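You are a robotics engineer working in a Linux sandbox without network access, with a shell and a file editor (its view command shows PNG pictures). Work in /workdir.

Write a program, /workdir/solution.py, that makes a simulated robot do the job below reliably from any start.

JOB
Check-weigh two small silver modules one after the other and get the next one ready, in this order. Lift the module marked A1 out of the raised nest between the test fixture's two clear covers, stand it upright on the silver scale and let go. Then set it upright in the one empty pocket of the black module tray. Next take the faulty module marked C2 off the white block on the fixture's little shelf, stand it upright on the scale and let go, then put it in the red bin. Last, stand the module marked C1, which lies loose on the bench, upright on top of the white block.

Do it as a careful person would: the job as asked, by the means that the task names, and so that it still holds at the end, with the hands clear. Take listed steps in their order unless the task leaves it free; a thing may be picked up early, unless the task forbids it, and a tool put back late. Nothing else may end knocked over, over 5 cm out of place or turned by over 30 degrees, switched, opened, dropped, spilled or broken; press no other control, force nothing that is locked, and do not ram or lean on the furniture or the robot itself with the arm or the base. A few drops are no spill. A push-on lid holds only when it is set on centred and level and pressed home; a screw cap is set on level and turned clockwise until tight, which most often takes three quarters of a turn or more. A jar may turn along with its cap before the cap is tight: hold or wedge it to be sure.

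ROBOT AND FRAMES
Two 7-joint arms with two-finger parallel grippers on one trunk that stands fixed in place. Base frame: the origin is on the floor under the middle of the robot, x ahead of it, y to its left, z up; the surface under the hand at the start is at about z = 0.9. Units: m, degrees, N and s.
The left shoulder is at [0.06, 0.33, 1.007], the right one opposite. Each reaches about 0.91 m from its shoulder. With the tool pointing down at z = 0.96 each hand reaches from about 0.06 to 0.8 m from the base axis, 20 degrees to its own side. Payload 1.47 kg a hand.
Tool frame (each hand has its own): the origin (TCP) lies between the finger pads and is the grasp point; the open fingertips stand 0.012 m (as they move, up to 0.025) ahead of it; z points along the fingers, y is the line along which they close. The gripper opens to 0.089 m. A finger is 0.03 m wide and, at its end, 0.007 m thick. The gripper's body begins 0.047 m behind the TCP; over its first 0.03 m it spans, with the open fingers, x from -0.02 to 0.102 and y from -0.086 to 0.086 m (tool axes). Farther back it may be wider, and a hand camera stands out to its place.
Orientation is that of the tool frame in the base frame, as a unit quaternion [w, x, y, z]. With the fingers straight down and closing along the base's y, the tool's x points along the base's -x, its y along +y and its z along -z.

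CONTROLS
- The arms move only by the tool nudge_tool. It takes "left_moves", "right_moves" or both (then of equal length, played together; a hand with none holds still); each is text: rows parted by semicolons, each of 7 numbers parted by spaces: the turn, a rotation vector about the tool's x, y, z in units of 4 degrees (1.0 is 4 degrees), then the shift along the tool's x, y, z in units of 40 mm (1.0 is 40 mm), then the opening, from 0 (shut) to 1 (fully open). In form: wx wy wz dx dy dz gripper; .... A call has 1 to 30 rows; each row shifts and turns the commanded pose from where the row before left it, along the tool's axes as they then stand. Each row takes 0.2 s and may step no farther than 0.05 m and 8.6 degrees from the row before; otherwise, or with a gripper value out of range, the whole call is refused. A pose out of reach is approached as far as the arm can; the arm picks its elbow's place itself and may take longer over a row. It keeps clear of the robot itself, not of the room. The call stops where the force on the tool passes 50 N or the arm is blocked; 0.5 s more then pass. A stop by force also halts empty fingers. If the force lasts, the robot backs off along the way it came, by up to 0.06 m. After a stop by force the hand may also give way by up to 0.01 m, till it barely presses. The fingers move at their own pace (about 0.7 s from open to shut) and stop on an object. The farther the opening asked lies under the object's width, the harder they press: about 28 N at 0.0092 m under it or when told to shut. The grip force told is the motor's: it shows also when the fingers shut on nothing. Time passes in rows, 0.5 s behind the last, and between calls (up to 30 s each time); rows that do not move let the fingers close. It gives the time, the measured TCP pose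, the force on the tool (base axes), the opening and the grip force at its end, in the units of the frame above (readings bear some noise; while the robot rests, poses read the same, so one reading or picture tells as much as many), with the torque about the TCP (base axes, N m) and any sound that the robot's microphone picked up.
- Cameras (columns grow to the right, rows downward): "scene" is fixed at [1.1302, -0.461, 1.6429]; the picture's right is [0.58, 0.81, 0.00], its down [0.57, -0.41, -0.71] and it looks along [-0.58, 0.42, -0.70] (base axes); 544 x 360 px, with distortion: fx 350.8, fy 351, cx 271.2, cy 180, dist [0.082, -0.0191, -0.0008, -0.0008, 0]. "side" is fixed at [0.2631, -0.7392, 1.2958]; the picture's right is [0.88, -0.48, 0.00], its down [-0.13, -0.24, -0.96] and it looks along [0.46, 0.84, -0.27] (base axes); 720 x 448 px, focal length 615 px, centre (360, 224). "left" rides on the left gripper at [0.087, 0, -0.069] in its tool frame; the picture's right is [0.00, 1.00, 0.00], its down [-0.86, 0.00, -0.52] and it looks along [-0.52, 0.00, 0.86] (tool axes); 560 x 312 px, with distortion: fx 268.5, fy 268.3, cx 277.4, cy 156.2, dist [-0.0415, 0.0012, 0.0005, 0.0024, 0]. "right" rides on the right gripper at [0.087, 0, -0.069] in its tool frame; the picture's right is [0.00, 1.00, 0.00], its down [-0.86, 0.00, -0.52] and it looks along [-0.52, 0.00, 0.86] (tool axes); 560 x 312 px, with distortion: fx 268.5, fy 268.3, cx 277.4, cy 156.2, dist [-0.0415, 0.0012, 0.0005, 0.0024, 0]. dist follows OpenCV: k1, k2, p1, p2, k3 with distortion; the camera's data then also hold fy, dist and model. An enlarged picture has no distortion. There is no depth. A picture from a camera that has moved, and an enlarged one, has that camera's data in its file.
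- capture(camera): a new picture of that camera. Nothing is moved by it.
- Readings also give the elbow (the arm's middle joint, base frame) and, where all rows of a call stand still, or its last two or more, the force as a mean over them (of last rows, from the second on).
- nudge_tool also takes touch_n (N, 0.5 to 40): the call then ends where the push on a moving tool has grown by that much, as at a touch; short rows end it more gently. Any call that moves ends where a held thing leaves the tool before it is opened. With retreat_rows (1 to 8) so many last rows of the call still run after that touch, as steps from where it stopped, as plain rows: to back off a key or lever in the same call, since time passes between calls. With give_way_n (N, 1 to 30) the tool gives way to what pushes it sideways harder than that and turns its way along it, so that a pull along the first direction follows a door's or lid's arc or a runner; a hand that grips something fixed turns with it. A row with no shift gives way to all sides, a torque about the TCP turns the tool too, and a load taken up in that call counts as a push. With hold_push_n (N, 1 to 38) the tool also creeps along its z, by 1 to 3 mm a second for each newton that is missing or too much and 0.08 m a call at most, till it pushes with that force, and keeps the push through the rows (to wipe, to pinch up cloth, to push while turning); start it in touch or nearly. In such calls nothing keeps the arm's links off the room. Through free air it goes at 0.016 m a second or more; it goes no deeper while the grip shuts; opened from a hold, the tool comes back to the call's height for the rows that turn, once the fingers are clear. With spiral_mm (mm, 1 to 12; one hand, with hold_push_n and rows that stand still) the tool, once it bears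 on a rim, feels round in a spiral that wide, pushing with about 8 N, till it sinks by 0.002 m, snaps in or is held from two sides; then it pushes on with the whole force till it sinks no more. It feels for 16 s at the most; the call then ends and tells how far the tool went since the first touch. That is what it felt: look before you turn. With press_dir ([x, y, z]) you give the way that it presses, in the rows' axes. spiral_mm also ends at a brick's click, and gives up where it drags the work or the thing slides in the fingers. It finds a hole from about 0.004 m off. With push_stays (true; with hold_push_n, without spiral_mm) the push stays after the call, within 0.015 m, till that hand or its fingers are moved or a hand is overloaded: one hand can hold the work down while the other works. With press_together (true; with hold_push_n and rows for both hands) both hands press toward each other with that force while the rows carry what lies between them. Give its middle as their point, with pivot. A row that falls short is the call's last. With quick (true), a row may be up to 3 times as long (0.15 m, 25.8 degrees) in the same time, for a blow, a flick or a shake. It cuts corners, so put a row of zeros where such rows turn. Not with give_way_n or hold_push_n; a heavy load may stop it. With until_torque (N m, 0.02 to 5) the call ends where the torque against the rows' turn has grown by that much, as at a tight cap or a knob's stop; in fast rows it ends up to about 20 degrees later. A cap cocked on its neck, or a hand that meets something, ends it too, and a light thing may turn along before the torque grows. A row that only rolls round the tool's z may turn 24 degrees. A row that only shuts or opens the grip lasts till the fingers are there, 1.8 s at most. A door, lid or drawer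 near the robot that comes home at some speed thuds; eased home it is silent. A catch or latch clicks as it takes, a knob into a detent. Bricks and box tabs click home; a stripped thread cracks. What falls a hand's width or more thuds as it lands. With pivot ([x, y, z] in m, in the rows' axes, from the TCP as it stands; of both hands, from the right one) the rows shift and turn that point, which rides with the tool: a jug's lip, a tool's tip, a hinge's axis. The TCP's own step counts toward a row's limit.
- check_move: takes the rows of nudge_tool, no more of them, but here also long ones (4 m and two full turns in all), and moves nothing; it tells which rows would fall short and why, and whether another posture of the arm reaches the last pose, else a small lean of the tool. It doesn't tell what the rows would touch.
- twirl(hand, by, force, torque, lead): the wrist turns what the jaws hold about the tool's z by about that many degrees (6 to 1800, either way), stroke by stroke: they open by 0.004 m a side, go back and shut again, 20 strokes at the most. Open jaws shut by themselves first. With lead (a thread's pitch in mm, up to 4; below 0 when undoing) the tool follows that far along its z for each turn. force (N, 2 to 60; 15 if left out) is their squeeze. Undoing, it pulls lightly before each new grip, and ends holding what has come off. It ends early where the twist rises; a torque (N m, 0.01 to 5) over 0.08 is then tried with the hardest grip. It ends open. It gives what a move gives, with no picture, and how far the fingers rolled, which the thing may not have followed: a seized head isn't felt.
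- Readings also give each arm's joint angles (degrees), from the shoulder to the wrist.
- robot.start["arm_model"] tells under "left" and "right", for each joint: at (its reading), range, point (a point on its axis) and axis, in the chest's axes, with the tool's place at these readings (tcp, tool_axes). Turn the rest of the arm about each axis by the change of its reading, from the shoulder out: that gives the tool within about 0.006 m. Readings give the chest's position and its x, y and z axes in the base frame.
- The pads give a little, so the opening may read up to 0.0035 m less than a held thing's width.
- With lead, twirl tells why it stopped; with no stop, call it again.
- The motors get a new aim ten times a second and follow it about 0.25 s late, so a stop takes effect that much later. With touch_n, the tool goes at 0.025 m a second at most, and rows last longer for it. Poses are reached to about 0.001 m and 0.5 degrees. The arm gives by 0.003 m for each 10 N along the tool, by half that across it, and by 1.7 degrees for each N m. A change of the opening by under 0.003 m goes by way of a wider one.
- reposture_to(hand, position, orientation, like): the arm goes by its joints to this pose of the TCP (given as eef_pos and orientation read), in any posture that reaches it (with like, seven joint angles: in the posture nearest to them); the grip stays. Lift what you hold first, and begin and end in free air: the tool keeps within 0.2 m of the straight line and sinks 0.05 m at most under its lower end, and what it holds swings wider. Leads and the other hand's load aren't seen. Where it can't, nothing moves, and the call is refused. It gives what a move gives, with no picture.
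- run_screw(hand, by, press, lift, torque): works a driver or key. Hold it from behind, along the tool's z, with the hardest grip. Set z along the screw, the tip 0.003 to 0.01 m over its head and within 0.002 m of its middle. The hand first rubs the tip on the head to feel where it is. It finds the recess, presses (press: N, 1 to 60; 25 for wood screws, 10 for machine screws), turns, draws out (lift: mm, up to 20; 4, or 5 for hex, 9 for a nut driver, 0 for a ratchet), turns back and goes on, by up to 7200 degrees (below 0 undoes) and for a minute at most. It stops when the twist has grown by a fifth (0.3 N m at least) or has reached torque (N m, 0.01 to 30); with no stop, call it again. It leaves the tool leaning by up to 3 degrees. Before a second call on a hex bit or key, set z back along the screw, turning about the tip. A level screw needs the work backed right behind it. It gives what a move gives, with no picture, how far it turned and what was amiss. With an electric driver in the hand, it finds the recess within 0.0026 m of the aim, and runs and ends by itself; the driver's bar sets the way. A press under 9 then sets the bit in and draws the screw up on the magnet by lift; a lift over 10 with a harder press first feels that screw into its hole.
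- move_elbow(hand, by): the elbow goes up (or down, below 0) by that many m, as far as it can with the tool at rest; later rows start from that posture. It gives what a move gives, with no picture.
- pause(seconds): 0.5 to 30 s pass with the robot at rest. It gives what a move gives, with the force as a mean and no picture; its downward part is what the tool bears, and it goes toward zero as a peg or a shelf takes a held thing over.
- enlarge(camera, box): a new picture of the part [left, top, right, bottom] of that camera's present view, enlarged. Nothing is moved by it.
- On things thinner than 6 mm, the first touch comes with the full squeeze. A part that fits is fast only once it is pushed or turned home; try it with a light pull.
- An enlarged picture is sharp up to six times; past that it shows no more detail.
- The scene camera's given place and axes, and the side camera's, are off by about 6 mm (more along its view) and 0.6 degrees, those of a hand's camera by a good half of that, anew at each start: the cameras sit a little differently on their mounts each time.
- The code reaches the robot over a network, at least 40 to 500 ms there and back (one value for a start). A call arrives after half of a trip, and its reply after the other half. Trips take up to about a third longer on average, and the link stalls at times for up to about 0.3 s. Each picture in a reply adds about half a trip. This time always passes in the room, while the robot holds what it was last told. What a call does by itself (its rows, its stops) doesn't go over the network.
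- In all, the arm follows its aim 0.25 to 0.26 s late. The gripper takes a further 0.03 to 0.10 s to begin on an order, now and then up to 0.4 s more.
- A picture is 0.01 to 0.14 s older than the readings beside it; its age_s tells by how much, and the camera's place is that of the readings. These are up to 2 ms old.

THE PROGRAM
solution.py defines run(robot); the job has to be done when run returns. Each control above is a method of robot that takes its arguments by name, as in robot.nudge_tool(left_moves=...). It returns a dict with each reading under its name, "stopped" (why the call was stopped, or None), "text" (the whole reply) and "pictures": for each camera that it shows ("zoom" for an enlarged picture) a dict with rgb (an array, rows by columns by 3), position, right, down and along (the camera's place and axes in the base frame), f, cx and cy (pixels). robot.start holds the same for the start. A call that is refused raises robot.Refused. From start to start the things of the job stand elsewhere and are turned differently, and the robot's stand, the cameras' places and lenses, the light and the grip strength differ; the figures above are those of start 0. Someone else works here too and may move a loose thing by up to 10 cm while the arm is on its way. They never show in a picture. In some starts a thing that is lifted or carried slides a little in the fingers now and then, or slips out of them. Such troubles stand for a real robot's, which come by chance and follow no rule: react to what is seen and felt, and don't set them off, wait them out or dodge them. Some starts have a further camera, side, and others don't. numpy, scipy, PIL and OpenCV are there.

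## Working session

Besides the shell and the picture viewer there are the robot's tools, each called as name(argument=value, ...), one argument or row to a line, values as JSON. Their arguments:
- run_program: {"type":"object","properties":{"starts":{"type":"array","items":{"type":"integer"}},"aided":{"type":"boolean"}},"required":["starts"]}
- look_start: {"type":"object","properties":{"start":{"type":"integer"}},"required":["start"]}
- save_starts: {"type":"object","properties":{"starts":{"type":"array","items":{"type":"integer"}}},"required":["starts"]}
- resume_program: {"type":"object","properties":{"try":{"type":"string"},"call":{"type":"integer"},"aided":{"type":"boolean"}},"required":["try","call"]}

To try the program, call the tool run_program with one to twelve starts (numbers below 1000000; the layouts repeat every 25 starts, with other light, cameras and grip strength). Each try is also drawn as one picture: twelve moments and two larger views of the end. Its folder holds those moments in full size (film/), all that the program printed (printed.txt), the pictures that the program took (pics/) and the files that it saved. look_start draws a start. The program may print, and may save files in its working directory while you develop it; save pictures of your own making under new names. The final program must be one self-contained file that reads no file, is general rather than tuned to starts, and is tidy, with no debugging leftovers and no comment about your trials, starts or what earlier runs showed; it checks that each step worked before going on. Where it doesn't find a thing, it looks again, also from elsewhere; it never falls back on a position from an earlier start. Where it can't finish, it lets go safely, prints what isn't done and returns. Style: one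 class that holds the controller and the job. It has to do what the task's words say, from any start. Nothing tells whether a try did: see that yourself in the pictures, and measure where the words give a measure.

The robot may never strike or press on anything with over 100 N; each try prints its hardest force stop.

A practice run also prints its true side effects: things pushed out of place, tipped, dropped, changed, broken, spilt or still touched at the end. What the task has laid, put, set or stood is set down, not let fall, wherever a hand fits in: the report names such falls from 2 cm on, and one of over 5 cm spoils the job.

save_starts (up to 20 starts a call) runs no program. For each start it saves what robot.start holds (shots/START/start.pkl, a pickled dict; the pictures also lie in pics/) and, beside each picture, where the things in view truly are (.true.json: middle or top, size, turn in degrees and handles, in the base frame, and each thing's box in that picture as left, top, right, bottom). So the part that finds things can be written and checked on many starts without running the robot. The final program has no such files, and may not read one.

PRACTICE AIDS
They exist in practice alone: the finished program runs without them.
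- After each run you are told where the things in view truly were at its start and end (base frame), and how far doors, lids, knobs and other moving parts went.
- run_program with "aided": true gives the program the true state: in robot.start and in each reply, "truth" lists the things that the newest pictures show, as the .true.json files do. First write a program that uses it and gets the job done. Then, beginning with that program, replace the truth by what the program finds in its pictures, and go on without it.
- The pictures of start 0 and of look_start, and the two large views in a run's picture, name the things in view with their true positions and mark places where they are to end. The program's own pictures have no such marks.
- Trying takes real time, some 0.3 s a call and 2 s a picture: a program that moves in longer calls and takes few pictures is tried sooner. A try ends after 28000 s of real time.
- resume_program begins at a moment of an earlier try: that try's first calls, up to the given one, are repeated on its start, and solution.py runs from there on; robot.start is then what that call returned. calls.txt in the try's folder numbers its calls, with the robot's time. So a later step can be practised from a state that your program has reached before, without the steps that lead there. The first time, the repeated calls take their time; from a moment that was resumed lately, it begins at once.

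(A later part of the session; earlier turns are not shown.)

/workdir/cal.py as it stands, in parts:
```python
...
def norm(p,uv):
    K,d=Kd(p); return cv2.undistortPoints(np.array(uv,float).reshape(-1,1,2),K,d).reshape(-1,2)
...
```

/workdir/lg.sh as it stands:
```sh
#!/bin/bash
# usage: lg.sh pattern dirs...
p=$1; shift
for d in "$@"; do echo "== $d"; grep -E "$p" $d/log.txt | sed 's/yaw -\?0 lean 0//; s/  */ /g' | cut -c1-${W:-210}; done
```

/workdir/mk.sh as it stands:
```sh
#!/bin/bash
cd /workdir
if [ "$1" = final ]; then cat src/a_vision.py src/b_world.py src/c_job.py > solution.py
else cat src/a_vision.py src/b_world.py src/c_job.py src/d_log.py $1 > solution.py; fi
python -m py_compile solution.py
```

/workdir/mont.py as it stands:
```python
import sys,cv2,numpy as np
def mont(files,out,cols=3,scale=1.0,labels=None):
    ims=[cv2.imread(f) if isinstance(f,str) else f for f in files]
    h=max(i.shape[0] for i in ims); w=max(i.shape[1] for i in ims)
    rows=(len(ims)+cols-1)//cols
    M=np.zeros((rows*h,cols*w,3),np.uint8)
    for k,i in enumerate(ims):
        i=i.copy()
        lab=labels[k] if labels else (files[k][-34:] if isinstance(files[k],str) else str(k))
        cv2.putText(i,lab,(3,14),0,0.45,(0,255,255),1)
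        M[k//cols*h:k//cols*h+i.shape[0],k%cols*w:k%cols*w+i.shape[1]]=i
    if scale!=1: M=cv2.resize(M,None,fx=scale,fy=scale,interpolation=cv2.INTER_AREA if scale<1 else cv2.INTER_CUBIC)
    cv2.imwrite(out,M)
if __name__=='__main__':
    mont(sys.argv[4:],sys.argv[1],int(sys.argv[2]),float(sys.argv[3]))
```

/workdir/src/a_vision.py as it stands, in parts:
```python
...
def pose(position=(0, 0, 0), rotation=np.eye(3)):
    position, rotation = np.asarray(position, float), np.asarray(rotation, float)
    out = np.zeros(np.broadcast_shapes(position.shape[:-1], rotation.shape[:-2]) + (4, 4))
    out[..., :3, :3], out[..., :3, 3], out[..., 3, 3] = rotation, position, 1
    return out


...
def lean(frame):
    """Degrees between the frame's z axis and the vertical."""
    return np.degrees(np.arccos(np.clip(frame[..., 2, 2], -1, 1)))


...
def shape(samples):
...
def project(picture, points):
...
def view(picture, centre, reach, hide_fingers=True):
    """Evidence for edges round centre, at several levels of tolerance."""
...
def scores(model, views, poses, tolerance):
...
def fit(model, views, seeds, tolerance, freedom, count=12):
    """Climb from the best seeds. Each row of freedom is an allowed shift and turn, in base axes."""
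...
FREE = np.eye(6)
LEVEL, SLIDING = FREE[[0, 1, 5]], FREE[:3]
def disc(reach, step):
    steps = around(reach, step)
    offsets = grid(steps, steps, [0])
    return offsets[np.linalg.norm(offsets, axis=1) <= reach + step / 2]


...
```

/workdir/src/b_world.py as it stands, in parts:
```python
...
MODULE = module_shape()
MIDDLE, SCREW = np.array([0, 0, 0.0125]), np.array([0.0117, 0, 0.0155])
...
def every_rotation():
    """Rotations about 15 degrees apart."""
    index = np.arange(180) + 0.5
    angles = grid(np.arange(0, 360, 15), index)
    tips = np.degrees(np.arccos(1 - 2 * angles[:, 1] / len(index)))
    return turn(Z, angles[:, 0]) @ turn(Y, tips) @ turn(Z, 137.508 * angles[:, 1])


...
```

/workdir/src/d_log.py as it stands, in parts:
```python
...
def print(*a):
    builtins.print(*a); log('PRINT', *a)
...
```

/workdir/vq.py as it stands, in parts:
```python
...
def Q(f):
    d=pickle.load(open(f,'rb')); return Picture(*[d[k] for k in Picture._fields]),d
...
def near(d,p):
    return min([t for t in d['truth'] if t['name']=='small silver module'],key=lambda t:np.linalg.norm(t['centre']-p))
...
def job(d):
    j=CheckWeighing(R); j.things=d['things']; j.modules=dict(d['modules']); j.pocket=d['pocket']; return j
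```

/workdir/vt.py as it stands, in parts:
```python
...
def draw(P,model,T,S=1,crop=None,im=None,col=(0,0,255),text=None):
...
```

```bash
cd /workdir && sed -n 330,700p src/c_job.py; cat src/d_log.py src/e_drop.py vq.py
```

```text
                         + 0.1 * (abs(first[0]) + np.abs(last[:, 0])))
                for hand, side in SIDES.items():
                    tools = np.stack(np.broadcast_arrays(module @ grip, ends @ grip))
                    possible = (in_reach(hand, tools) & in_reach(hand, shifted(tools, 0.045 * Z))).all(0)
                    possible &= (last[:, 1] > -31) & (np.maximum(abs(first[0]), np.abs(last[:, 0])) < 160)
                    effort = costs + 30 * np.maximum(-side * tools[..., 1, 3], 0).sum(0) + 3 * (hand != self.working)
                    out += [(effort[i], hand, axis, rotation, ends[i]) for i in np.flatnonzero(possible)]
        return sorted(out, key=lambda option: option[0])

    def plans(self, name, goals, penalties, tips, final):
        """Options with their best grips, as (cost, plan)."""
        heights, module = widened(self.heights([name]), MAP_CELL), self.modules[name]
        at_source, plans = {}, []
        for cost, hand, axis, rotation, goal in self.options(name, goals, penalties, tips):
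            if len(plans) > 20 and cost + 40 > min(entry[0] for entry in plans):
                break
            key, width = rotation.tobytes(), GRIPS[axis][:2]
            if key not in at_source:
                grips, held = pad_places(module, axis, rotation)
                costs = 80 * (1 - held) + CROWDING_COST * crowding(heights, module @ grips, width[1] + APPROACH_GAP)
                at_source[key] = grips[costs < HOPELESS], costs[costs < HOPELESS]
            grips, costs = at_source[key]
            if len(grips):
                costs = costs + CROWDING_COST * crowding(heights, goal @ grips, width[1] + RELEASE_GAP)
                plans.append((cost + costs.min(), Plan(hand, grips[costs.argmin()], width, goal, final)))
        return plans

    def plan(self, name, place):
        """Straight to the place if that can be done; else to the bare bench, more upright than before."""
        goals = self.site(place) @ pose(rotation=turn(Z, SITES[place].turns))
        plans = self.plans(name, goals, np.zeros(len(goals)), [0], True)
        if all(cost > 170 for cost, _ in plans):
            asides = [(pose(spot, turn(Z, yaw) @ rest), 90 * steps + 5 * rank)
                      for rank, spot in enumerate(self.free_spots(name))
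                      for steps, rest in RESTS for yaw in (-45, 0, 45, 90, 135, 180, 225, 270)]
            if asides:
                goals, penalties = map(np.array, zip(*asides))
                plans += self.plans(name, goals, penalties, [0, -10, 10, -20, 20], False)
        for cost, plan in sorted(plans, key=lambda entry: entry[0])[:20]:
            if cost < 2 * HOPELESS and self.can_follow(plan.hand, [self.modules[name] @ plan.grip, plan.goal @ plan.grip]):
                return plan
        raise RuntimeError(f"{name} lies where it cannot be gripped")

    def can_follow(self, hand, tools):
        self.use(hand)
        path = [self.tool(hand)]
        for tool in tools:
            over, fractions = shifted(tool, 0.04 * Z), np.linspace(0, 1, 9)[1:]
            start = path[-1]
            path += [*pose(start[:3, 3] + np.outer(fractions, over[:3, 3] - start[:3, 3]),
                           swing(start, over, fractions)), tool, over]
        rows = rows_along(path[0], path[1:], self.opening[hand], 1, 90)
        return "fall short" not in self.robot.check_move(**{f"{hand}_moves": "; ".join(rows)})["text"]

    # ------------------------------------------------------------ handling a module

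    def transfer(self, name, place):
        """One try at moving the module; what came of it is for the next look to tell."""
        plan = self.plan(name, place)
        if not self.pick(name, plan):
            return
        source, on_site = self.modules.pop(name), np.linalg.inv(self.site(place)) @ plan.goal
        for attempt in range(4):
            back = attempt == 3
            goal = source if back else self.site(place) @ on_site if plan.final else plan.goal
            if not self.carry(plan, goal):
                break
            picture = self.capture(plan.hand)
            plan = plan._replace(grip=self.grip_seen(picture, plan.grip))
            if back or not plan.final or attempt > 0 or self.still_there(place, picture):
                if self.set_down(plan, goal, insist=back) or not self.holds(plan):
                    break
            if plan.final:
                self.find(place)
        self.modules[name] = self.tool(plan.hand) @ np.linalg.inv(plan.grip)
        self.let_go(plan.hand, plan.width[1] + RELEASE_GAP)

    def pick(self, name, plan):
        """Come down round the module, checking on the way that it is still there, and grip it."""
        hand = plan.hand
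        self.travel(hand, shifted(self.modules[name] @ plan.grip, 0.04 * Z), plan.width[1] + APPROACH_GAP)
        if not self.follow(name, hand, 0.008):
            return False
        self.settle(hand, shifted(self.modules[name] @ plan.grip, 0.03 * Z))
        aim = self.modules[name] @ plan.grip
        self.move(hand, [aim], step=0.004, touch=4)
        if apart(self.tool(hand), aim) < 0.005 and self.follow(name, hand, 0.004):
            self.settle(hand, self.modules[name] @ plan.grip, touch=4)
            self.set_opening(hand, 0)
            self.holding = self.holds(plan)
        if not self.holding:
            print(f"{name} was not where the hand came down; looking again.")
            self.let_go(hand, plan.width[1] + APPROACH_GAP)
        return self.holding

    def follow(self, name, hand, reach):
        """Refine the module's pose from the hand's present view; False if it is gone."""
        module = self.modules[name]
        seen = view(self.capture(hand), middle_of(module), 0.05)
        found = fit(MODULE, [seen], scattered(module, reach, 0.002, around(8, 8)), 0.0015, LEVEL, 6)
        if found.score > 0.15:
            self.modules[name] = found.pose
        return found.score > 0.15

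    def holds(self, plan):
        return plan.width[0] - 0.006 < self.reply[f"{plan.hand}_opening"] < plan.width[1] + 0.004

    def carry(self, plan, goal):
        """Lift the module and take it over goal by a low way; False if it left the fingers."""
        load = placed(np.linalg.inv(plan.grip), HULL)
        points = np.concatenate([hand_points(plan.width[0]), load])
        for _ in range(3):
            path = route(plan.hand, widened(self.heights(), 0.006), self.tool(plan.hand), goal @ plan.grip, points,
                         0.012, lambda _, rotations: BENCH + 0.033 - (rotations[:, 2] @ load.T).min(1))
            arrived = self.move(plan.hand, [*path[:-1:2], path[-1]], step=0.025)
            if "left the tool" in (self.reply["stopped"] or "") or not self.holds(plan):
                print("The module slipped out of the fingers.")
                return False
            if arrived:
                return True
        raise RuntimeError("the arm could not carry the module to its place")

    def grip_seen(self, picture, grip):
        """The grip as the picture shows it, in case the module has slid between the pads."""
        expected = picture.tool @ np.linalg.inv(grip)
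        middle, (across, closing, along) = middle_of(expected), picture.tool[:3, :3].T
        seen, steps = view(picture, middle, 0.05), around(0.009, 0.003)
        rotations = turn(closing, around(21, 7)) @ expected[:3, :3]
        middles = middle + grid(steps, steps) @ np.array([across, along])
        seeds = pose(middles[:, None] - rotations @ MIDDLE, rotations).reshape(-1, 4, 4)
        freedom = np.array([[*across, 0, 0, 0], [*along, 0, 0, 0], [*closing / 3, 0, 0, 0], [0, 0, 0, *closing]])
        slid = fit(MODULE, [seen], seeds, 0.002, freedom)
        kept = fit(MODULE, [seen], expected[None], 0.0005, LEVEL)
        best = slid if slid.score > kept.score + 0.04 else kept
        return np.linalg.inv(best.pose) @ picture.tool if best.score > 0.15 else grip

    def still_there(self, place, picture):
        model, frame = THINGS[place].model, self.things[place]
        seen = view(picture, placed(frame, [model.centre])[0], 0.13)
        return fit(model, [seen], scattered(frame, 0.003, 0.003, [0]), 0.002, LEVEL).score > 0.07

    def set_down(self, plan, goal, insist):
        """Lower the module until it touches; False if that happens at the wrong height."""
        hand, aim = plan.hand, goal @ plan.grip
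        start = self.tool(hand)
        above = shifted(aim, (start[2, 3] - aim[2, 3]) * Z)
        self.settle(hand, above)
        if self.move(hand, [shifted(aim, 0.008 * Z)], step=0.005, touch=3):
            self.settle(hand, shifted(aim, 0.006 * Z), touch=3)
            self.move(hand, [shifted(aim, -0.01 * Z)], step=0.001, touch=3)
        if insist or not self.holds(plan):
            return insist
        if self.reply["stopped"] and abs(self.tool(hand)[2, 3] - aim[2, 3]) < 0.007:
            return True
        print("The module did not touch down where it should; lifting it again.")
        self.move(hand, [above], step=0.01)
        return False

    def let_go(self, hand, opening):
        self.set_opening(hand, min(opening, FULL_OPENING))
        self.holding = False
        self.move(hand, [shifted(self.tool(hand), 0.04 * Z)], step=0.01)

    # ------------------------------------------------------------ moving

    def tool(self, hand):
        w, x, y, z = self.reply[f"{hand}_orientation"]
        return pose(self.reply[f"{hand}_eef_pos"], Rotation.from_quat([x, y, z, w]).as_matrix())

    @staticmethod
    def parked(hand):
        return pose((0.36, 0.42 * SIDES[hand], 1.22), tool_rotation(0, 25))

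    def move(self, hand, poses, step=0.04, touch=None):
        """Move through the poses; True if the last was reached without a stop."""
        rows = rows_along(self.tool(hand), poses, self.opening[hand], step, 8)
        guard = {"touch_n": touch} if touch else {}
        for start in range(0, len(rows), 30):
            self.reply = self.robot.nudge_tool(**{f"{hand}_moves": "; ".join(rows[start:start + 30])}, **guard)
            if self.reply["stopped"]:
                return False
        return apart(self.tool(hand), poses[-1]) < 0.008

    def settle(self, hand, goal, touch=None):
        """Take out the few millimetres that a long move leaves."""
        for _ in range(3):
            tool = self.tool(hand)
            if apart(tool, goal) < 0.001 and turn_between(tool, goal) < 1:
                return
            if not self.move(hand, [goal], step=0.005, touch=touch):
                return

    def set_opening(self, hand, opening):
        self.opening[hand] = opening
        self.move(hand, [self.tool(hand)] * 2)

    def travel(self, hand, goal, opening):
        """Go to goal well clear of everything, the other hand parked."""
        self.use(hand)
        if not self.holding:
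            self.opening[hand] = opening
        for _ in range(2):
            start = self.tool(hand)
            if apart(start, goal) < 0.01 and turn_between(start, goal) < 3:
                return
            path = route(hand, widened(self.heights(), 0.015), start, goal, hand_points(FULL_OPENING),
                         0.04, lambda positions, _: positions[:, 2])
            self.move(hand, [*path[:-1:3], path[-1], goal])

    def use(self, hand):
        """Make this the working hand, after parking the other in its usual posture."""
        other = self.working
        if other and other != hand:
            self.travel(other, self.parked(other), FULL_OPENING)
            if np.abs(np.subtract(self.reply[f"{other}_joint angles"], self.posture[other])).max() > 60:
                try:
                    self.reply = self.robot.reposture_to(
                        hand=other, position=list(self.reply[f"{other}_eef_pos"]),
                        orientation=list(self.reply[f"{other}_orientation"]), like=self.posture[other])
                except self.robot.Refused:
                    pass
        self.working = hand


def run(robot):
    CheckWeighing(robot).run()


# ================= development wrapper (not part of the final program)
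import pickle, time, traceback, builtins, sys
np.set_printoptions(precision=3, suppress=True, linewidth=200)
_LOG = open('log.txt', 'w')
def log(*a):
    builtins.print(*a, file=_LOG); _LOG.flush()
def print(*a):
    builtins.print(*a); log('PRINT', *a)
_fit = fit
_NAMES = {id(t.model): n for n, t in THINGS.items()}; _NAMES[id(MODULE)] = 'module'
def fit(model, views, seeds, tolerance, freedom, count=12):
    t = time.time(); f = _fit(model, views, seeds, tolerance, freedom, count)
    fr = sys._getframe(1); who = fr.f_code.co_name + '<' + fr.f_back.f_code.co_name
    log('  fit', who, _NAMES.get(id(model), 'finger'), '%.3f' % f.score, f.pose[:3, 3].round(4), 'yaw %.0f lean %.0f' % (heading(f.pose), lean(f.pose)), 'v%d n%d %.1fs' % (len(views), len(seeds), time.time() - t))
    return f
class Dev(CheckWeighing):
    n = 0; was = {}
    def note(s, o):
        tr = o.get('truth')
        if not tr: return
        s.truth = tr
        for t in tr:
            if t['name'] in ('red reject bin','bench scale','black module tray','white setting block','small white cube','white spacer','small flanged bush') and 'centre' in t and 'size' in t:
                c = np.array(t['centre']); k = t['name']
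                if k in s.was and np.linalg.norm(c - s.was[k]) > 0.003: log('TRUE MOVED', k, s.was[k], '->', c, t.get('yaw'))
                s.was[k] = c
    def true_near(s, p):
        ms = [t for t in getattr(s, 'truth', []) if t['name'] == 'small silver module']
        if not ms: return ''
        t = min(ms, key=lambda t: np.linalg.norm(np.array(t['centre']) - p))
        return 'true %s yaw %.0f tilt %.0f err %s' % (t['centre'], t['yaw'] - 90, t['tilt'], ((p - np.array(t['centre'])) * 1000).round(1))
    def keep(s, o, hand, key):
        s.note(o); p = s.read_picture(hand, o['pictures'][key]); s.n += 1
        fr = sys._getframe(2); tag = fr.f_code.co_name + '_' + fr.f_back.f_code.co_name
        pickle.dump(dict(p._asdict(), truth=o.get('truth'), hand=hand, things=s.things, modules=s.modules, pocket=s.pocket), open('q%03d_%s_%s.pkl' % (s.n, key[0], tag), 'wb'))
        log('  pic', s.n, key, tag)
        return p
    def capture(s, hand): return s.keep(s.robot.capture(camera=hand), hand, hand)
    def enlarge(s, hand, picture, point):
        size = np.array(picture.rgb.shape[1::-1])
        half = size / 2 * min(1, 0.13 * picture.lens[0] / np.linalg.norm(point - picture.camera[:3, 3]) / size[1])
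        middle = np.clip(project(picture, point), half, size - half)
        box = [int(value) for value in (*(middle - half), *(middle + half))]
        return s.keep(s.robot.enlarge(camera=hand, box=box), hand, 'zoom')
    def move(s, hand, poses, step=0.04, touch=None):
        r = super().move(hand, poses, step, touch); st = s.reply['stopped']
        if not r or 'sound' in s.reply['text'] or 'thud' in s.reply['text']:
            log('  MOVE' if not (st and 'as much as was asked' in st) else '  touch', sys._getframe(1).f_code.co_name, hand, 'err', ((s.tool(hand)[:3, 3] - poses[-1][:3, 3]) * 1000).round(1), 'at', s.tool(hand)[:3, 3], '' if st and 'as much as was asked' in st else (st, np.round(s.reply[hand + '_joint angles']).astype(int), [l for l in s.reply['text'].split('\n') if 'sound' in l or 'thud' in l]), 'F', s.reply[hand + '_contact_force'], 't', s.reply['clock'])
        return r
    def cen(s, m): return placed(m, [(0, 0, .0138)])[0]
    def locate(s, name):
        super().locate(name); m = s.modules[name]
        log('LOCATED', name, s.cen(m), 'yaw %.0f lean %.0f' % (heading(m), lean(m)), s.true_near(s.cen(m)), 't', s.reply['clock'])
    def plan(s, name, place):
        t = time.time(); p = super().plan(name, place); m = s.modules[name]
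        log('PLAN', name, place, p.hand, 'final' if p.final else 'ASIDE', 'w', p.width[0], 'tool', tool_angles((m @ p.grip)[:3, :3]).round(), '->', tool_angles((p.goal @ p.grip)[:3, :3]).round(), 'goal', p.goal[:3, 3], 'lean %.0f' % lean(p.goal), 'tips', (placed(p.grip, [(-.015, 0, .0248), (.015, 0, .0248)]) * 1000).round(1).tolist(), '%.1fs' % (time.time() - t))
        return p
    def pick(s, name, plan):
        r = super().pick(name, plan); log('PICK', r, 'op', s.reply[plan.hand + '_opening'], s.true_near(s.cen(s.modules[name])), np.round(s.reply[plan.hand + '_joint angles']).astype(int)); return r
    def grip_seen(s, picture, grip):
        g = super().grip_seen(picture, grip); a, b = picture.tool @ np.linalg.inv(grip), picture.tool @ np.linalg.inv(g)
        log('INHAND shift', ((s.cen(b) - s.cen(a)) * 1000).round(1), 'turn %.0f' % turn_between(a, b), 'lean %.0f' % lean(b), s.true_near(s.cen(b))); return g
    def run(s):
        try: super().run()
        except Exception: log(traceback.format_exc()); builtins.print(traceback.format_exc()[-600:])
        log('END t', s.reply['clock'], 'pictures', s.n)
def run(robot):
    Dev(robot).run()
class Drop(Dev):
    def run(s):
        try:
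            s.set_up()
            rng = np.random.default_rng(int(abs(s.reply['left_eef_pos'][0] * 1e4) + s.robot.start['left_eef_pos'][2] * 1e4) + SEED)
            for k in range(DROPS):
                s.locate('C1')
                plan = s.plan('C1', 'scale')
                if not s.pick('C1', plan): continue
                s.modules.pop('C1'); h = plan.hand
                F, S = s.things['fixture'], s.things['scale']
                where = [F[:3, 3] + (-0.33, 0, 0), F[:3, 3] + (-0.17, -0.03, 0), S[:3, 3] + (0.01, 0, 0), S[:3, 3] + (0.03, 0.13, 0), S[:3, 3] + (0.03, -0.1, 0)][rng.integers(5)] + np.r_[rng.uniform(-.02, .02, 2), 0]
                where[2] = height_at(s.heights(), where) + rng.uniform(0.03, 0.05)
                for _ in range(50):
                    R = tool_rotation(rng.uniform(-70, 70), rng.choice([-28, 35, 48, 55])) @ turn(X, rng.uniform(-30, 30))
                    goal = pose(where + (0, 0, .02) - 0.02 * R[:, 2], R)
                    goal = shifted(goal, Z * max(0, 0.015 - clearance(widened(s.heights(), .01), goal, hand_points(0.06))))
                    if in_reach(h, goal): break
                s.travel(h, goal, 0)
                s.modules['C1'] = s.tool(h) @ np.linalg.inv(plan.grip)
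                s.let_go(h, 0.06)
                log('DROPPED', k, 'at', goal[:3, 3], 't', s.reply['clock'])
                s.deliver('C1', 'scale')
        except Exception:
            log(traceback.format_exc()); builtins.print(traceback.format_exc()[-300:])
        s.withdraw(); log('END t', s.reply['clock'], 'pictures', s.n)
SEED, DROPS = 0, 4
def run(robot):
    Drop(robot).run()
import pickle,glob,time,sys
for f in ('a_vision','b_world','c_job'): exec(open('/workdir/src/%s.py'%f).read())
np.set_printoptions(precision=3,suppress=True,linewidth=200)
from mont import mont
src=open('/workdir/vt.py').read(); exec(src[src.index('def draw'):src.index('e21=')])
def Q(f):
    d=pickle.load(open(f,'rb')); return Picture(*[d[k] for k in Picture._fields]),d
def tpose(t): return pose(np.array(t['centre'])-[0,0,.0138],turn(Z,t['yaw']-90))
def near(d,p):
    return min([t for t in d['truth'] if t['name']=='small silver module'],key=lambda t:np.linalg.norm(t['centre']-p))
class R: start={}
def job(d):
    j=CheckWeighing(R); j.things=d['things']; j.modules=dict(d['modules']); j.pocket=d['pocket']; return j
```

```bash
cd /workdir && ./mk.sh final && ls runs/ && for d in runs/011_start*; do echo $d; ls $d | grep _z_ | tr '\n' ' '; echo; done; ./lg.sh 'LOCATED|DROPPED|PRINT' runs/011_start*; cat vt.py | head -40; cat mont.py pm.py; nproc
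```

```text
003_start0
004_start21
005_start21
006_start1
007_start0
007_start17
007_start2
007_start3
007_start4
007_start5
008_start0
009_start4
010_start4
011_start1
011_start6
011_start7
011_start8
runs/011_start1
q007_z_inspect_locate.pkl q009_z_inspect_locate.pkl q013_z_inspect_locate.pkl q015_z_inspect_locate.pkl q025_z_inspect_locate.pkl q027_z_inspect_locate.pkl q029_z_inspect_locate.pkl 
runs/011_start6
q007_z_inspect_locate.pkl q009_z_inspect_locate.pkl q011_z_inspect_locate.pkl q013_z_inspect_locate.pkl q015_z_inspect_locate.pkl q017_z_inspect_locate.pkl q019_z_inspect_locate.pkl q021_z_inspect_locate.pkl q023_z_inspect_locate.pkl q029_z_inspect_locate.pkl q031_z_inspect_locate.pkl q035_z_inspect_locate.pkl q037_z_inspect_locate.pkl q043_z_inspect_locate.pkl q045_z_inspect_locate.pkl q047_z_inspect_locate.pkl q054_z_inspect_locate.pkl q056_z_inspect_locate.pkl q059_z_inspect_locate.pkl q061_z_inspect_locate.pkl q071_z_inspect_locate.pkl q073_z_inspect_locate.pkl q075_z_inspect_locate.pkl q077_z_inspect_locate.pkl q079_z_inspect_locate.pkl q081_z_inspect_locate.pkl q083_z_inspect_locate.pkl q085_z_inspect_locate.pkl q087_z_inspect_locate.pkl q089_z_inspect_locate.pkl q091_z_inspect_locate.pkl q093_z_inspect_locate.pkl q095_z_inspect_locate.pkl q097_z_inspect_locate.pkl q099_z_inspect_locate.pkl q101_z_inspect_locate.pkl q103_z_inspect_locate.pkl q105_z_inspect_locate.pkl q107_z_inspect_locate.pkl q109_z_inspect_locate.pkl q111_z_inspect_locate.pkl q113_z_inspect_locate.pkl q115_z_inspect_locate.pkl q117_z_inspect_locate.pkl q119_z_inspect_locate.pkl q121_z_inspect_locate.pkl q123_z_inspect_locate.pkl q129_z_inspect_locate.pkl q131_z_inspect_locate.pkl q133_z_inspect_locate.pkl q135_z_inspect_locate.pkl q137_z_inspect_locate.pkl q139_z_inspect_locate.pkl q141_z_inspect_locate.pkl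 q143_z_inspect_locate.pkl q145_z_inspect_locate.pkl 
runs/011_start7
q007_z_inspect_locate.pkl q009_z_inspect_locate.pkl q013_z_inspect_locate.pkl q015_z_inspect_locate.pkl q025_z_inspect_locate.pkl q027_z_inspect_locate.pkl q029_z_inspect_locate.pkl q031_z_inspect_locate.pkl q033_z_inspect_locate.pkl q035_z_inspect_locate.pkl q037_z_inspect_locate.pkl q039_z_inspect_locate.pkl q041_z_inspect_locate.pkl q043_z_inspect_locate.pkl q045_z_inspect_locate.pkl q047_z_inspect_locate.pkl q049_z_inspect_locate.pkl q051_z_inspect_locate.pkl q053_z_inspect_locate.pkl q055_z_inspect_locate.pkl q057_z_inspect_locate.pkl q059_z_inspect_locate.pkl q061_z_inspect_locate.pkl q063_z_inspect_locate.pkl q065_z_inspect_locate.pkl q067_z_inspect_locate.pkl q069_z_inspect_locate.pkl q071_z_inspect_locate.pkl q077_z_inspect_locate.pkl q079_z_inspect_locate.pkl q081_z_inspect_locate.pkl q083_z_inspect_locate.pkl q085_z_inspect_locate.pkl q087_z_inspect_locate.pkl q089_z_inspect_locate.pkl q091_z_inspect_locate.pkl q093_z_inspect_locate.pkl 
runs/011_start8
q007_z_inspect_locate.pkl q009_z_inspect_locate.pkl q013_z_inspect_locate.pkl q015_z_inspect_locate.pkl q021_z_inspect_locate.pkl q023_z_inspect_locate.pkl q026_z_inspect_locate.pkl q028_z_inspect_locate.pkl q034_z_inspect_locate.pkl q036_z_inspect_locate.pkl q043_z_inspect_locate.pkl q045_z_inspect_locate.pkl q048_z_inspect_locate.pkl q050_z_inspect_locate.pkl q056_z_inspect_locate.pkl q058_z_inspect_locate.pkl q065_z_inspect_locate.pkl q067_z_inspect_locate.pkl q070_z_inspect_locate.pkl q072_z_inspect_locate.pkl q078_z_inspect_locate.pkl q080_z_inspect_locate.pkl q087_z_inspect_locate.pkl q089_z_inspect_locate.pkl 
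== runs/011_start1
LOCATED C1 [ 0.596 -0.27 0.914] true [0.596, -0.27, 0.914] yaw 0 tilt 0 err [ 0.5 -0.3 -0.2] t 71.9
LOCATED C1 [ 0.596 -0.27 0.914] true [0.596, -0.27, 0.914] yaw 0 tilt 0 err [ 0.4 -0.2 -0.2] t 95.5
DROPPED 0 at [ 0.709 -0.319 0.985] t 120.2
LOCATED C1 [ 0.763 -0.444 0.917] yaw 41 lean 76 true [0.762, -0.444, 0.917] yaw 42 tilt 76 err [0.5 0.5 0.3] t 166.5
== runs/011_start6
LOCATED C1 [ 0.594 -0.22 0.914] true [0.594, -0.22, 0.914] yaw 0 tilt 0 err [ 0.1 0.1 -0.2] t 197.1
LOCATED C1 [ 0.594 -0.22 0.914] true [0.594, -0.22, 0.914] yaw 0 tilt 0 err [ 0.1 0.2 -0.2] t 217.3
DROPPED 0 at [ 0.575 -0.25 0.976] t 236.8
LOCATED C1 [ 0.569 -0.178 0.914] yaw -101 lean 1 true [0.569, -0.178, 0.914] yaw -101 tilt 0 err [ 0.5 0.5 -0.4] t 252.6
LOCATED C1 [ 0.557 -0.05 0.932] yaw -180 lean 0 true [0.557, -0.051, 0.932] yaw -179 tilt 0 err [0.4 0.5 0.3] t 304.2
PRINT C1 rests at the scale.
LOCATED C1 [ 0.557 -0.05 0.932] yaw -180 lean 0 true [0.557, -0.051, 0.932] yaw -179 tilt 0 err [0.1 0.6 0.3] t 311.6
DROPPED 1 at [ 0.558 -0.244 0.98 ] t 328.7
== runs/011_start7
LOCATED C1 [ 0.555 -0.217 0.914] yaw 105 lean 0 true [0.555, -0.218, 0.914] yaw -255 tilt 0 err [ 0.2 0.7 -0.2] t 65.9
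LOCATED C1 [ 0.555 -0.218 0.914] yaw 105 lean 0 true [0.555, -0.218, 0.914] yaw -255 tilt 0 err [ 0.4 0.5 -0.2] t 86.0
DROPPED 0 at [ 0.52 -0.218 0.985] t 108.5
== runs/011_start8
LOCATED C1 [ 0.573 -0.229 0.914] yaw -128 lean 0 true [0.572, -0.229, 0.914] yaw -128 tilt 0 err [ 0.7 -0.2 -0.2] t 68.2
LOCATED C1 [ 0.573 -0.229 0.914] yaw -128 lean 0 true [0.572, -0.229, 0.914] yaw -128 tilt 0 err [ 0.8 -0. -0.2] t 89.0
DROPPED 0 at [ 0.498 -0.062 0.982] t 114.0
LOCATED C1 [ 0.517 -0.064 0.932] yaw -178 lean 0 true [0.517, -0.064, 0.932] yaw -177 tilt 0 err [ 0.4 -0.5 0.3] t 126.2
PRINT C1 rests at the scale.
LOCATED C1 [ 0.518 -0.065 0.932] yaw -178 lean 0 true [0.517, -0.064, 0.932] yaw -177 tilt 0 err [ 0.5 -0.5 0.3] t 134.6
DROPPED 1 at [ 0.507 -0.144 0.981] t 154.3
LOCATED C1 [ 0.533 -0.152 0.914] yaw 178 lean 0 true [0.532, -0.152, 0.914] yaw -182 tilt 0 err [ 0.7 -0.1 -0.2] t 167.5
LOCATED C1 [ 0.505 -0.049 0.932] yaw 90 lean 0 true [0.505, -0.049, 0.932] yaw 90 tilt 0 err [ 0.4 -0.4 0.3] t 209.4
PRINT C1 rests at the scale.
LOCATED C1 [ 0.506 -0.049 0.932] yaw 89 lean 0 true [0.505, -0.049, 0.932] yaw 90 tilt 0 err [ 0.7 -0.3 0.3] t 217.5
DROPPED 2 at [ 0.686 -0.289 0.967] t 246.4
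LOCATED C1 [ 0.704 -0.286 0.917] yaw -150 lean 0 true [0.704, -0.286, 0.916] yaw -150 tilt 0 err [ 0.5 -0.3 0.8] t 261.9
LOCATED C1 [ 0.505 -0.05 0.932] yaw 180 lean 0 true [0.504, -0.049, 0.932] yaw -180 tilt 0 err [ 0.7 -0.7 0.3] t 302.1
PRINT C1 rests at the scale.
LOCATED C1 [ 0.505 -0.05 0.932] yaw 180 lean 0 true [0.504, -0.049, 0.932] yaw -180 tilt 0 err [ 0.7 -0.5 0.3] t 310.6
DROPPED 3 at [ 0.505 -0.155 0.98 ] t 329.8
LOCATED C1 [ 0.59 -0.246 0.914] yaw -46 lean 0 true [0.591, -0.245, 0.915] yaw -45 tilt 4 err [-0.7 -0.5 -1.2] t 342.7
LOCATED C1 [ 0.505 -0.051 0.932] yaw 1 lean 0 true [0.504, -0.05, 0.932] yaw 0 tilt 0 err [ 0.5 -0.5 0.3] t 384.0
PRINT C1 rests at the scale.
import pickle,glob,time,sys
exec(open('/workdir/src/a_vision.py').read())
np.set_printoptions(precision=4,suppress=True,linewidth=200)
from mont import mont
L=lambda f:pickle.load(open(f,'rb'))
def pic(p,D=np.eye(4),e=None):
    if isinstance(p,str):p=L(p)
    C=np.stack([p['right'],p['down'],p['along']],1);u,_,v=np.linalg.svd(C);C=u@v
    T=pose(*p['pose']); cam=pose(p['position'],C)
    if e is not None: cam=cam@pose(e[:3],Rotation.from_rotvec(e[3:]).as_matrix())
    return Picture(p['rgb'],T@D@np.linalg.inv(T)@cam,np.array([p['f'],p.get('fy',p['f']),p['cx'],p['cy']]),np.array(p.get('dist',np.zeros(5))),T,p['opening'])
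def draw(P,model,T,S=1,crop=None,im=None,col=(0,0,255),text=None):
    if im is None: im=cv2.resize(cv2.cvtColor(P.rgb,cv2.COLOR_RGB2BGR),None,fx=S,fy=S,interpolation=cv2.INTER_CUBIC)
    eye=np.linalg.inv(T)[:3]@np.r_[P.camera[:3,3],1]
    vis=np.maximum(*(((eye-model.points)*f).sum(1) for f in model.faces))>0.1*np.linalg.norm(eye)
    for a,t,k in zip(model.points[vis],model.tangents[vis],model.kinds[vis]):
        l=model.radius*0.04*(k<0)
        u=(project(P,placed(T,[a-l*t,a+l*t]))+.5)*S-.5
        cv2.line(im,tuple(np.round(u[0]*16).astype(int)),tuple(np.round(u[1]*16).astype(int)),col if k==-2 else (0,255,0) if k==-1 else (255,0,0),1,cv2.LINE_AA,4)
    if crop:
        c=project(P,placed(T,[model.centre]))[0]*S; r=crop*P.lens[0]*S/np.linalg.norm(eye)
        im=cv2.resize(cv2.getRectSubPix(im,(int(2*r),int(2*r)),(float(c[0]),float(c[1]))),(200,200),interpolation=cv2.INTER_AREA)
    if text: cv2.putText(im,text,(3,im.shape[0]-5),0,.45,(0,255,255),1)
    return im
e21=np.load('/workdir/d21/e.npy')
def calib(P,q=None):
    m=finger_shape(P.opening) if q is None else finger_shape(P.opening,q)
    c=placed(P.tool,[m.centre])[0]
    v=view(P,c,0.075,False)
    s=around(0.008,0.002)
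    f=fit(m,[v],shifted(P.tool,grid(s,s,s)),0.0016,SLIDING)
    return np.linalg.inv(np.linalg.inv(P.tool)@f.pose),f
_D={}
def Dof(s,h):
    if (s,h) not in _D: _D[s,h]=calib(pic(glob.glob('/workdir/runs/007_start%d/p0*survey%s.pkl'%(s,h))[0]))[0]
    return _D[s,h]
def tpose(t): return pose(np.array(t['centre'])-[0,0,.0138],turn(Z,t['yaw']-90))
import sys,cv2,numpy as np
def mont(files,out,cols=3,scale=1.0,labels=None):
    ims=[cv2.imread(f) if isinstance(f,str) else f for f in files]
    h=max(i.shape[0] for i in ims); w=max(i.shape[1] for i in ims)
    rows=(len(ims)+cols-1)//cols
    M=np.zeros((rows*h,cols*w,3),np.uint8)
    for k,i in enumerate(ims):
        i=i.copy()
        lab=labels[k] if labels else (files[k][-34:] if isinstance(files[k],str) else str(k))
        cv2.putText(i,lab,(3,14),0,0.45,(0,255,255),1)
        M[k//cols*h:k//cols*h+i.shape[0],k%cols*w:k%cols*w+i.shape[1]]=i
    if scale!=1: M=cv2.resize(M,None,fx=scale,fy=scale,interpolation=cv2.INTER_AREA if scale<1 else cv2.INTER_CUBIC)
    cv2.imwrite(out,M)
if __name__=='__main__':
    mont(sys.argv[4:],sys.argv[1],int(sys.argv[2]),float(sys.argv[3]))
import sys,pickle,cv2
from mont import mont
ims=[cv2.cvtColor(pickle.load(open(f,'rb'))['rgb'],cv2.COLOR_RGB2BGR) for f in sys.argv[4:]]
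mont(ims,sys.argv[1],int(sys.argv[2]),float(sys.argv[3]),labels=sys.argv[4:])
2
```

```bash
cd /workdir && python pm.py v/a.png 3 0.8 runs/011_start6/q007_z* runs/011_start6/q009_z* runs/011_start6/q011_z* runs/011_start6/q071_z* runs/011_start6/q073_z* runs/011_start6/q075_z* runs/011_start7/q025_z* runs/011_start7/q027_z* runs/011_start7/q029_z* runs/011_start1/q025_z* runs/011_start1/q027_z* runs/011_start1/q029_z*; grep -E "fit (fallen|upright_fit<insp)|DROPPED" runs/011_start7/log.txt | cut -c1-140 | head -40
```

```text
  fit upright_fit<inspect module 0.332 [ 0.555 -0.217  0.9  ] yaw 105 lean 0 v2 n4248 0.3s
  fit upright_fit<inspect module 0.341 [ 0.555 -0.217  0.9  ] yaw 105 lean 0 v2 n4248 0.2s
DROPPED 0 at [ 0.52  -0.218  0.985] t 108.5
  fit upright_fit<inspect module 0.081 [ 0.567 -0.193  0.9  ] yaw -90 lean 0 v2 n4248 0.3s
  fit fallen_fit<inspect module 0.140 [ 0.566 -0.159  0.907] yaw 3 lean 90 v3 n298080 12.6s
  fit upright_fit<inspect module 0.134 [ 0.561 -0.158  0.9  ] yaw 3 lean 0 v2 n4248 0.8s
  fit fallen_fit<inspect module 0.226 [ 0.567 -0.153  0.913] yaw 2 lean 85 v3 n298080 12.7s
  fit upright_fit<inspect module 0.103 [ 0.745 -0.16   0.942] yaw -178 lean 0 v2 n4248 0.3s
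  fit fallen_fit<inspect module 0.127 [ 0.75  -0.166  0.975] yaw -107 lean 81 v3 n298080 15.4s
  fit fallen_fit<inspect module 0.150 [ 0.755 -0.158  0.946] yaw -139 lean 69 v3 n298080 12.0s
  fit fallen_fit<inspect module 0.151 [ 0.755 -0.16   0.945] yaw -142 lean 69 v3 n298080 10.3s
  fit fallen_fit<inspect module 0.150 [ 0.777 -0.167  0.942] yaw -134 lean 104 v3 n298080 11.6s
  fit upright_fit<inspect module 0.123 [ 0.768 -0.203  0.958] yaw -88 lean 0 v2 n4248 0.2s
  fit fallen_fit<inspect module 0.148 [ 0.752 -0.198  0.98 ] yaw -113 lean 86 v3 n298080 13.4s
  fit fallen_fit<inspect module 0.150 [ 0.754 -0.201  0.964] yaw -135 lean 79 v3 n298080 12.9s
  fit fallen_fit<inspect module 0.156 [ 0.797 -0.207  0.953] yaw -103 lean 96 v3 n298080 10.0s
  fit fallen_fit<inspect module 0.151 [ 0.784 -0.208  0.939] yaw -87 lean 89 v3 n298080 11.8s
  fit upright_fit<inspect module 0.035 [ 0.5   -0.234  0.9  ] yaw -84 lean 0 v2 n4248 0.2s
  fit fallen_fit<inspect module 0.052 [ 0.522 -0.186  0.919] yaw -128 lean 85 v3 n298080 15.2s
  fit upright_fit<inspect module 0.121 [ 0.555 -0.165  0.9  ] yaw -179 lean 0 v2 n4248 0.3s
  fit fallen_fit<inspect module 0.232 [ 0.567 -0.152  0.913] yaw 1 lean 87 v3 n298080 13.9s
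  fit upright_fit<inspect module 0.143 [0.613 0.135 0.904] yaw 0 lean 0 v2 n2784 0.2s
  fit fallen_fit<inspect module 0.146 [0.622 0.169 0.958] yaw 121 lean 83 v3 n298080 15.9s
  fit fallen_fit<inspect module 0.302 [0.625 0.173 0.903] yaw -178 lean 1 v3 n298080 16.4s
  fit fallen_fit<inspect module 0.302 [0.625 0.173 0.903] yaw -178 lean 1 v3 n298080 15.8s
  fit fallen_fit<inspect module 0.302 [0.625 0.173 0.903] yaw -178 lean 1 v3 n298080 14.5s
  fit upright_fit<inspect module 0.100 [0.733 0.216 0.9  ] yaw -180 lean 0 v2 n4248 0.3s
  fit fallen_fit<inspect module 0.135 [0.692 0.173 0.947] yaw -73 lean 71 v3 n298080 12.7s
  fit fallen_fit<inspect module 0.158 [0.691 0.186 0.92 ] yaw -116 lean 85 v3 n298080 12.3s
  fit fallen_fit<inspect module 0.157 [0.691 0.186 0.92 ] yaw -117 lean 86 v3 n298080 13.7s
  fit fallen_fit<inspect module 0.178 [0.712 0.183 0.908] yaw -84 lean 89 v3 n298080 13.9s
  fit upright_fit<inspect module 0.126 [ 0.561 -0.158  0.9  ] yaw 3 lean 0 v2 n4248 0.3s
  fit fallen_fit<inspect module 0.240 [ 0.567 -0.152  0.913] yaw 2 lean 88 v3 n298080 12.7s
  fit upright_fit<inspect module 0.105 [0.604 0.126 0.904] yaw -90 lean 0 v2 n4248 0.3s
  fit fallen_fit<inspect module 0.145 [0.607 0.121 0.918] yaw -88 lean 76 v3 n298080 11.6s
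  fit upright_fit<inspect module 0.085 [ 0.393 -0.033  0.918] yaw 2 lean 0 v2 n4248 0.3s
  fit fallen_fit<inspect module 0.113 [ 0.385 -0.05   0.932] yaw 167 lean 76 v3 n298080 11.0s
```

View /workdir/v/a.png

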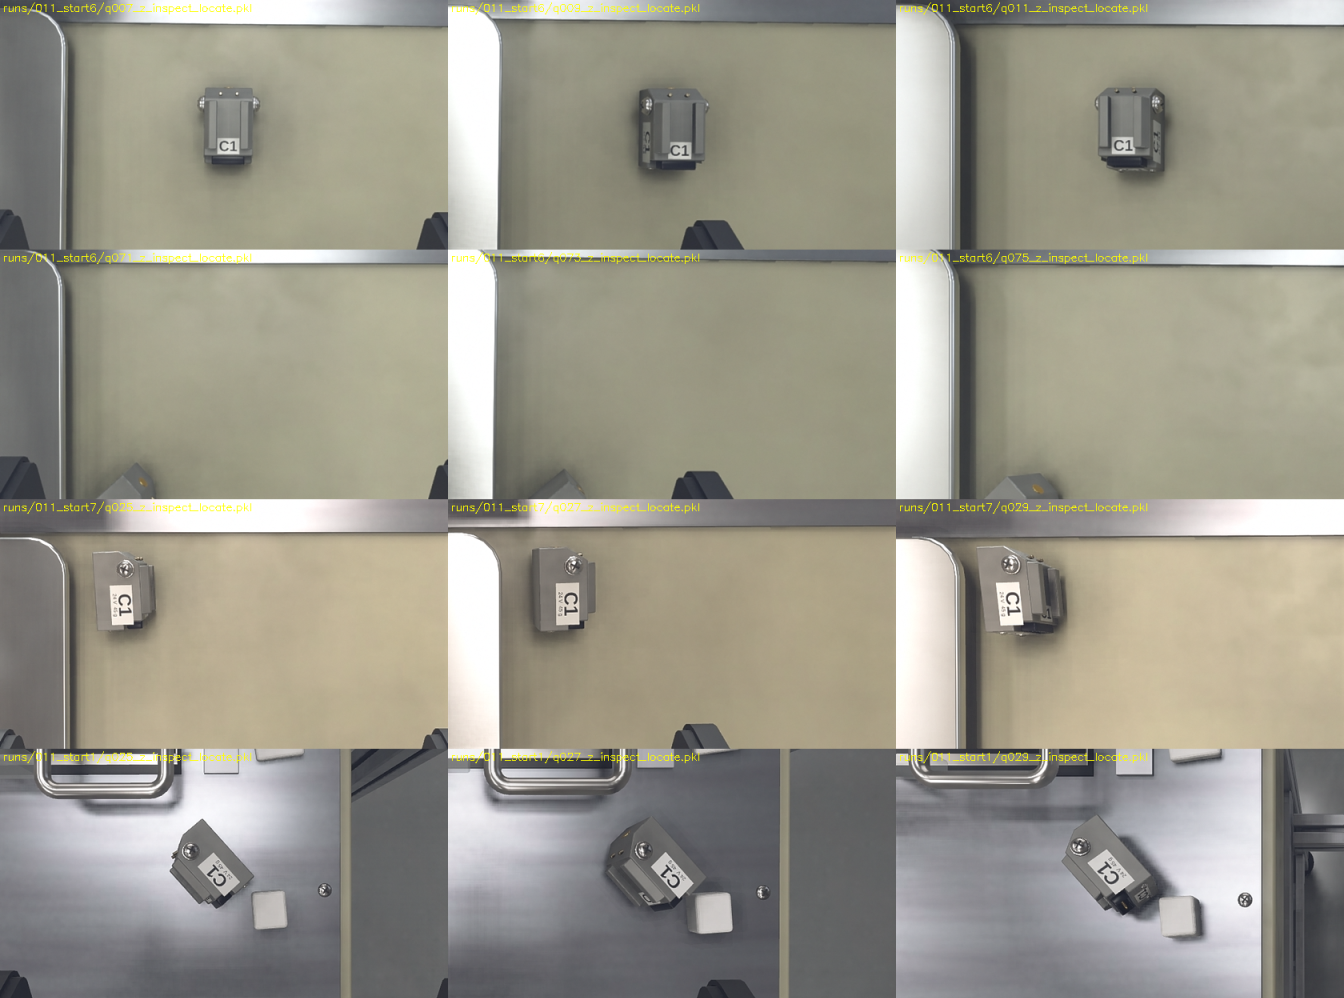

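```bash
cd /workdir && cat > t1.py <<'E'
from vq import *
def spot_of(Ps):
    A=np.zeros((3,3));b=np.zeros(3)
    for P in Ps:
        h,w=P.rgb.shape[:2]; d=P.camera[:3,:3]@np.r_[(np.array([w/2,h/2])-P.lens[2:])/P.lens[:2],1]; d/=np.linalg.norm(d)
        M=np.eye(3)-np.outer(d,d);A+=M;b+=M@P.camera[:3,3]
    return np.linalg.solve(A,b)
if __name__=='__main__':
  ims=[]
  for s,ns in ((6,(7,9,11)),(7,(25,27,29)),(1,(25,27,29))):
    Ps,ds=zip(*[Q(glob.glob('runs/011_start%d/q%03d_z*'%(s,n))[0]) for n in ns])
    sp=spot_of(Ps); t=near(ds[0],sp); c=np.array(t['centre']); print(sp,t['centre'],t['yaw'],t['tilt'],Ps[0].lens,Ps[0].rgb.shape)
    vs=[view(P,c,0.065) for P in Ps]; j=job(ds[0]); j.modules.pop('C1',None)
    rot=every_rotation(); seeds=np.concatenate([pose(c+o-rot@MIDDLE,rot) for o in disc(0.003,0.003)])
    f=fit(MODULE,vs,seeds,0.003,FREE,120); print(f.score,lean(f.pose),[v.pixel for v in vs])
    for P,v in zip(Ps,vs):
        g=fit(MODULE,[v],f.pose[None],0.001,SLIDING[:2])
        print('   ',[scores(MODULE,[v],f.pose[None],tol).round(3) for tol in (.0003,.0006,.0012)],g.score,(g.pose-f.pose)[:3,3]*1000)
        im=draw(P,MODULE,f.pose,4); c2=project(P,c[None])[0]*4
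        ims.append(cv2.getRectSubPix(im,(560,560),(float(c2[0]),float(c2[1]))))
  mont(ims,'v/a.png',3,0.8)
E
python t1.py
```

```text
[ 0.595 -0.218  0.92 ] [0.594, -0.22, 0.914] 90.0 0 [611.1 611.1 283.  159.9] (312, 560, 3)
0.22780682146549225 3.0120531426095445 [np.float64(0.00042053738059483073), np.float64(0.0003971984376214113), np.float64(0.00039642335649769055)]
    [array([0.374], dtype=float32), array([0.356], dtype=float32), array([0.358], dtype=float32)] 0.37920576333999634 [-0.038  0.101  0.   ]
    [array([0.188], dtype=float32), array([0.241], dtype=float32), array([0.296], dtype=float32)] 0.32241708040237427 [-1.232  0.001  0.   ]
    [array([0.162], dtype=float32), array([0.263], dtype=float32), array([0.306], dtype=float32)] 0.2667718231678009 [ 0.948 -0.179  0.   ]
[ 0.549 -0.217  0.921] [0.567, -0.165, 0.915] -178.0 90 [611.1 611.1 285.4 159.9] (312, 560, 3)
0.2526044249534607 88.85379981837193 [np.float64(0.00042240589161737525), np.float64(0.0003981453148145111), np.float64(0.00039807931658640826)]
    [array([0.225], dtype=float32), array([0.309], dtype=float32), array([0.299], dtype=float32)] 0.2317715734243393 [0.132 0.167 0.   ]
    [array([0.257], dtype=float32), array([0.297], dtype=float32), array([0.309], dtype=float32)] 0.2786920368671417 [ 0.189 -0.164  0.   ]
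    [array([0.269], dtype=float32), array([0.304], dtype=float32), array([0.309], dtype=float32)] 0.2702333331108093 [-0.131 -0.015  0.   ]
[ 0.76  -0.454  0.924] [0.762, -0.444, 0.917] 132.0 76 [588.9 588.9 280.9 158.7] (312, 560, 3)
0.2640250027179718 76.7125070214248 [np.float64(0.00042226163007229084), np.float64(0.0003977889630159022), np.float64(0.0003989273444618201)]
    [array([0.267], dtype=float32), array([0.373], dtype=float32), array([0.37], dtype=float32)] 0.28457510471343994 [ 0.311 -0.144  0.   ]
    [array([0.283], dtype=float32), array([0.31], dtype=float32), array([0.313], dtype=float32)] 0.30577903985977173 [-0.239  0.062  0.   ]
    [array([0.233], dtype=float32), array([0.345], dtype=float32), array([0.393], dtype=float32)] 0.30038684606552124 [ 0.595 -0.513  0.   ]
```

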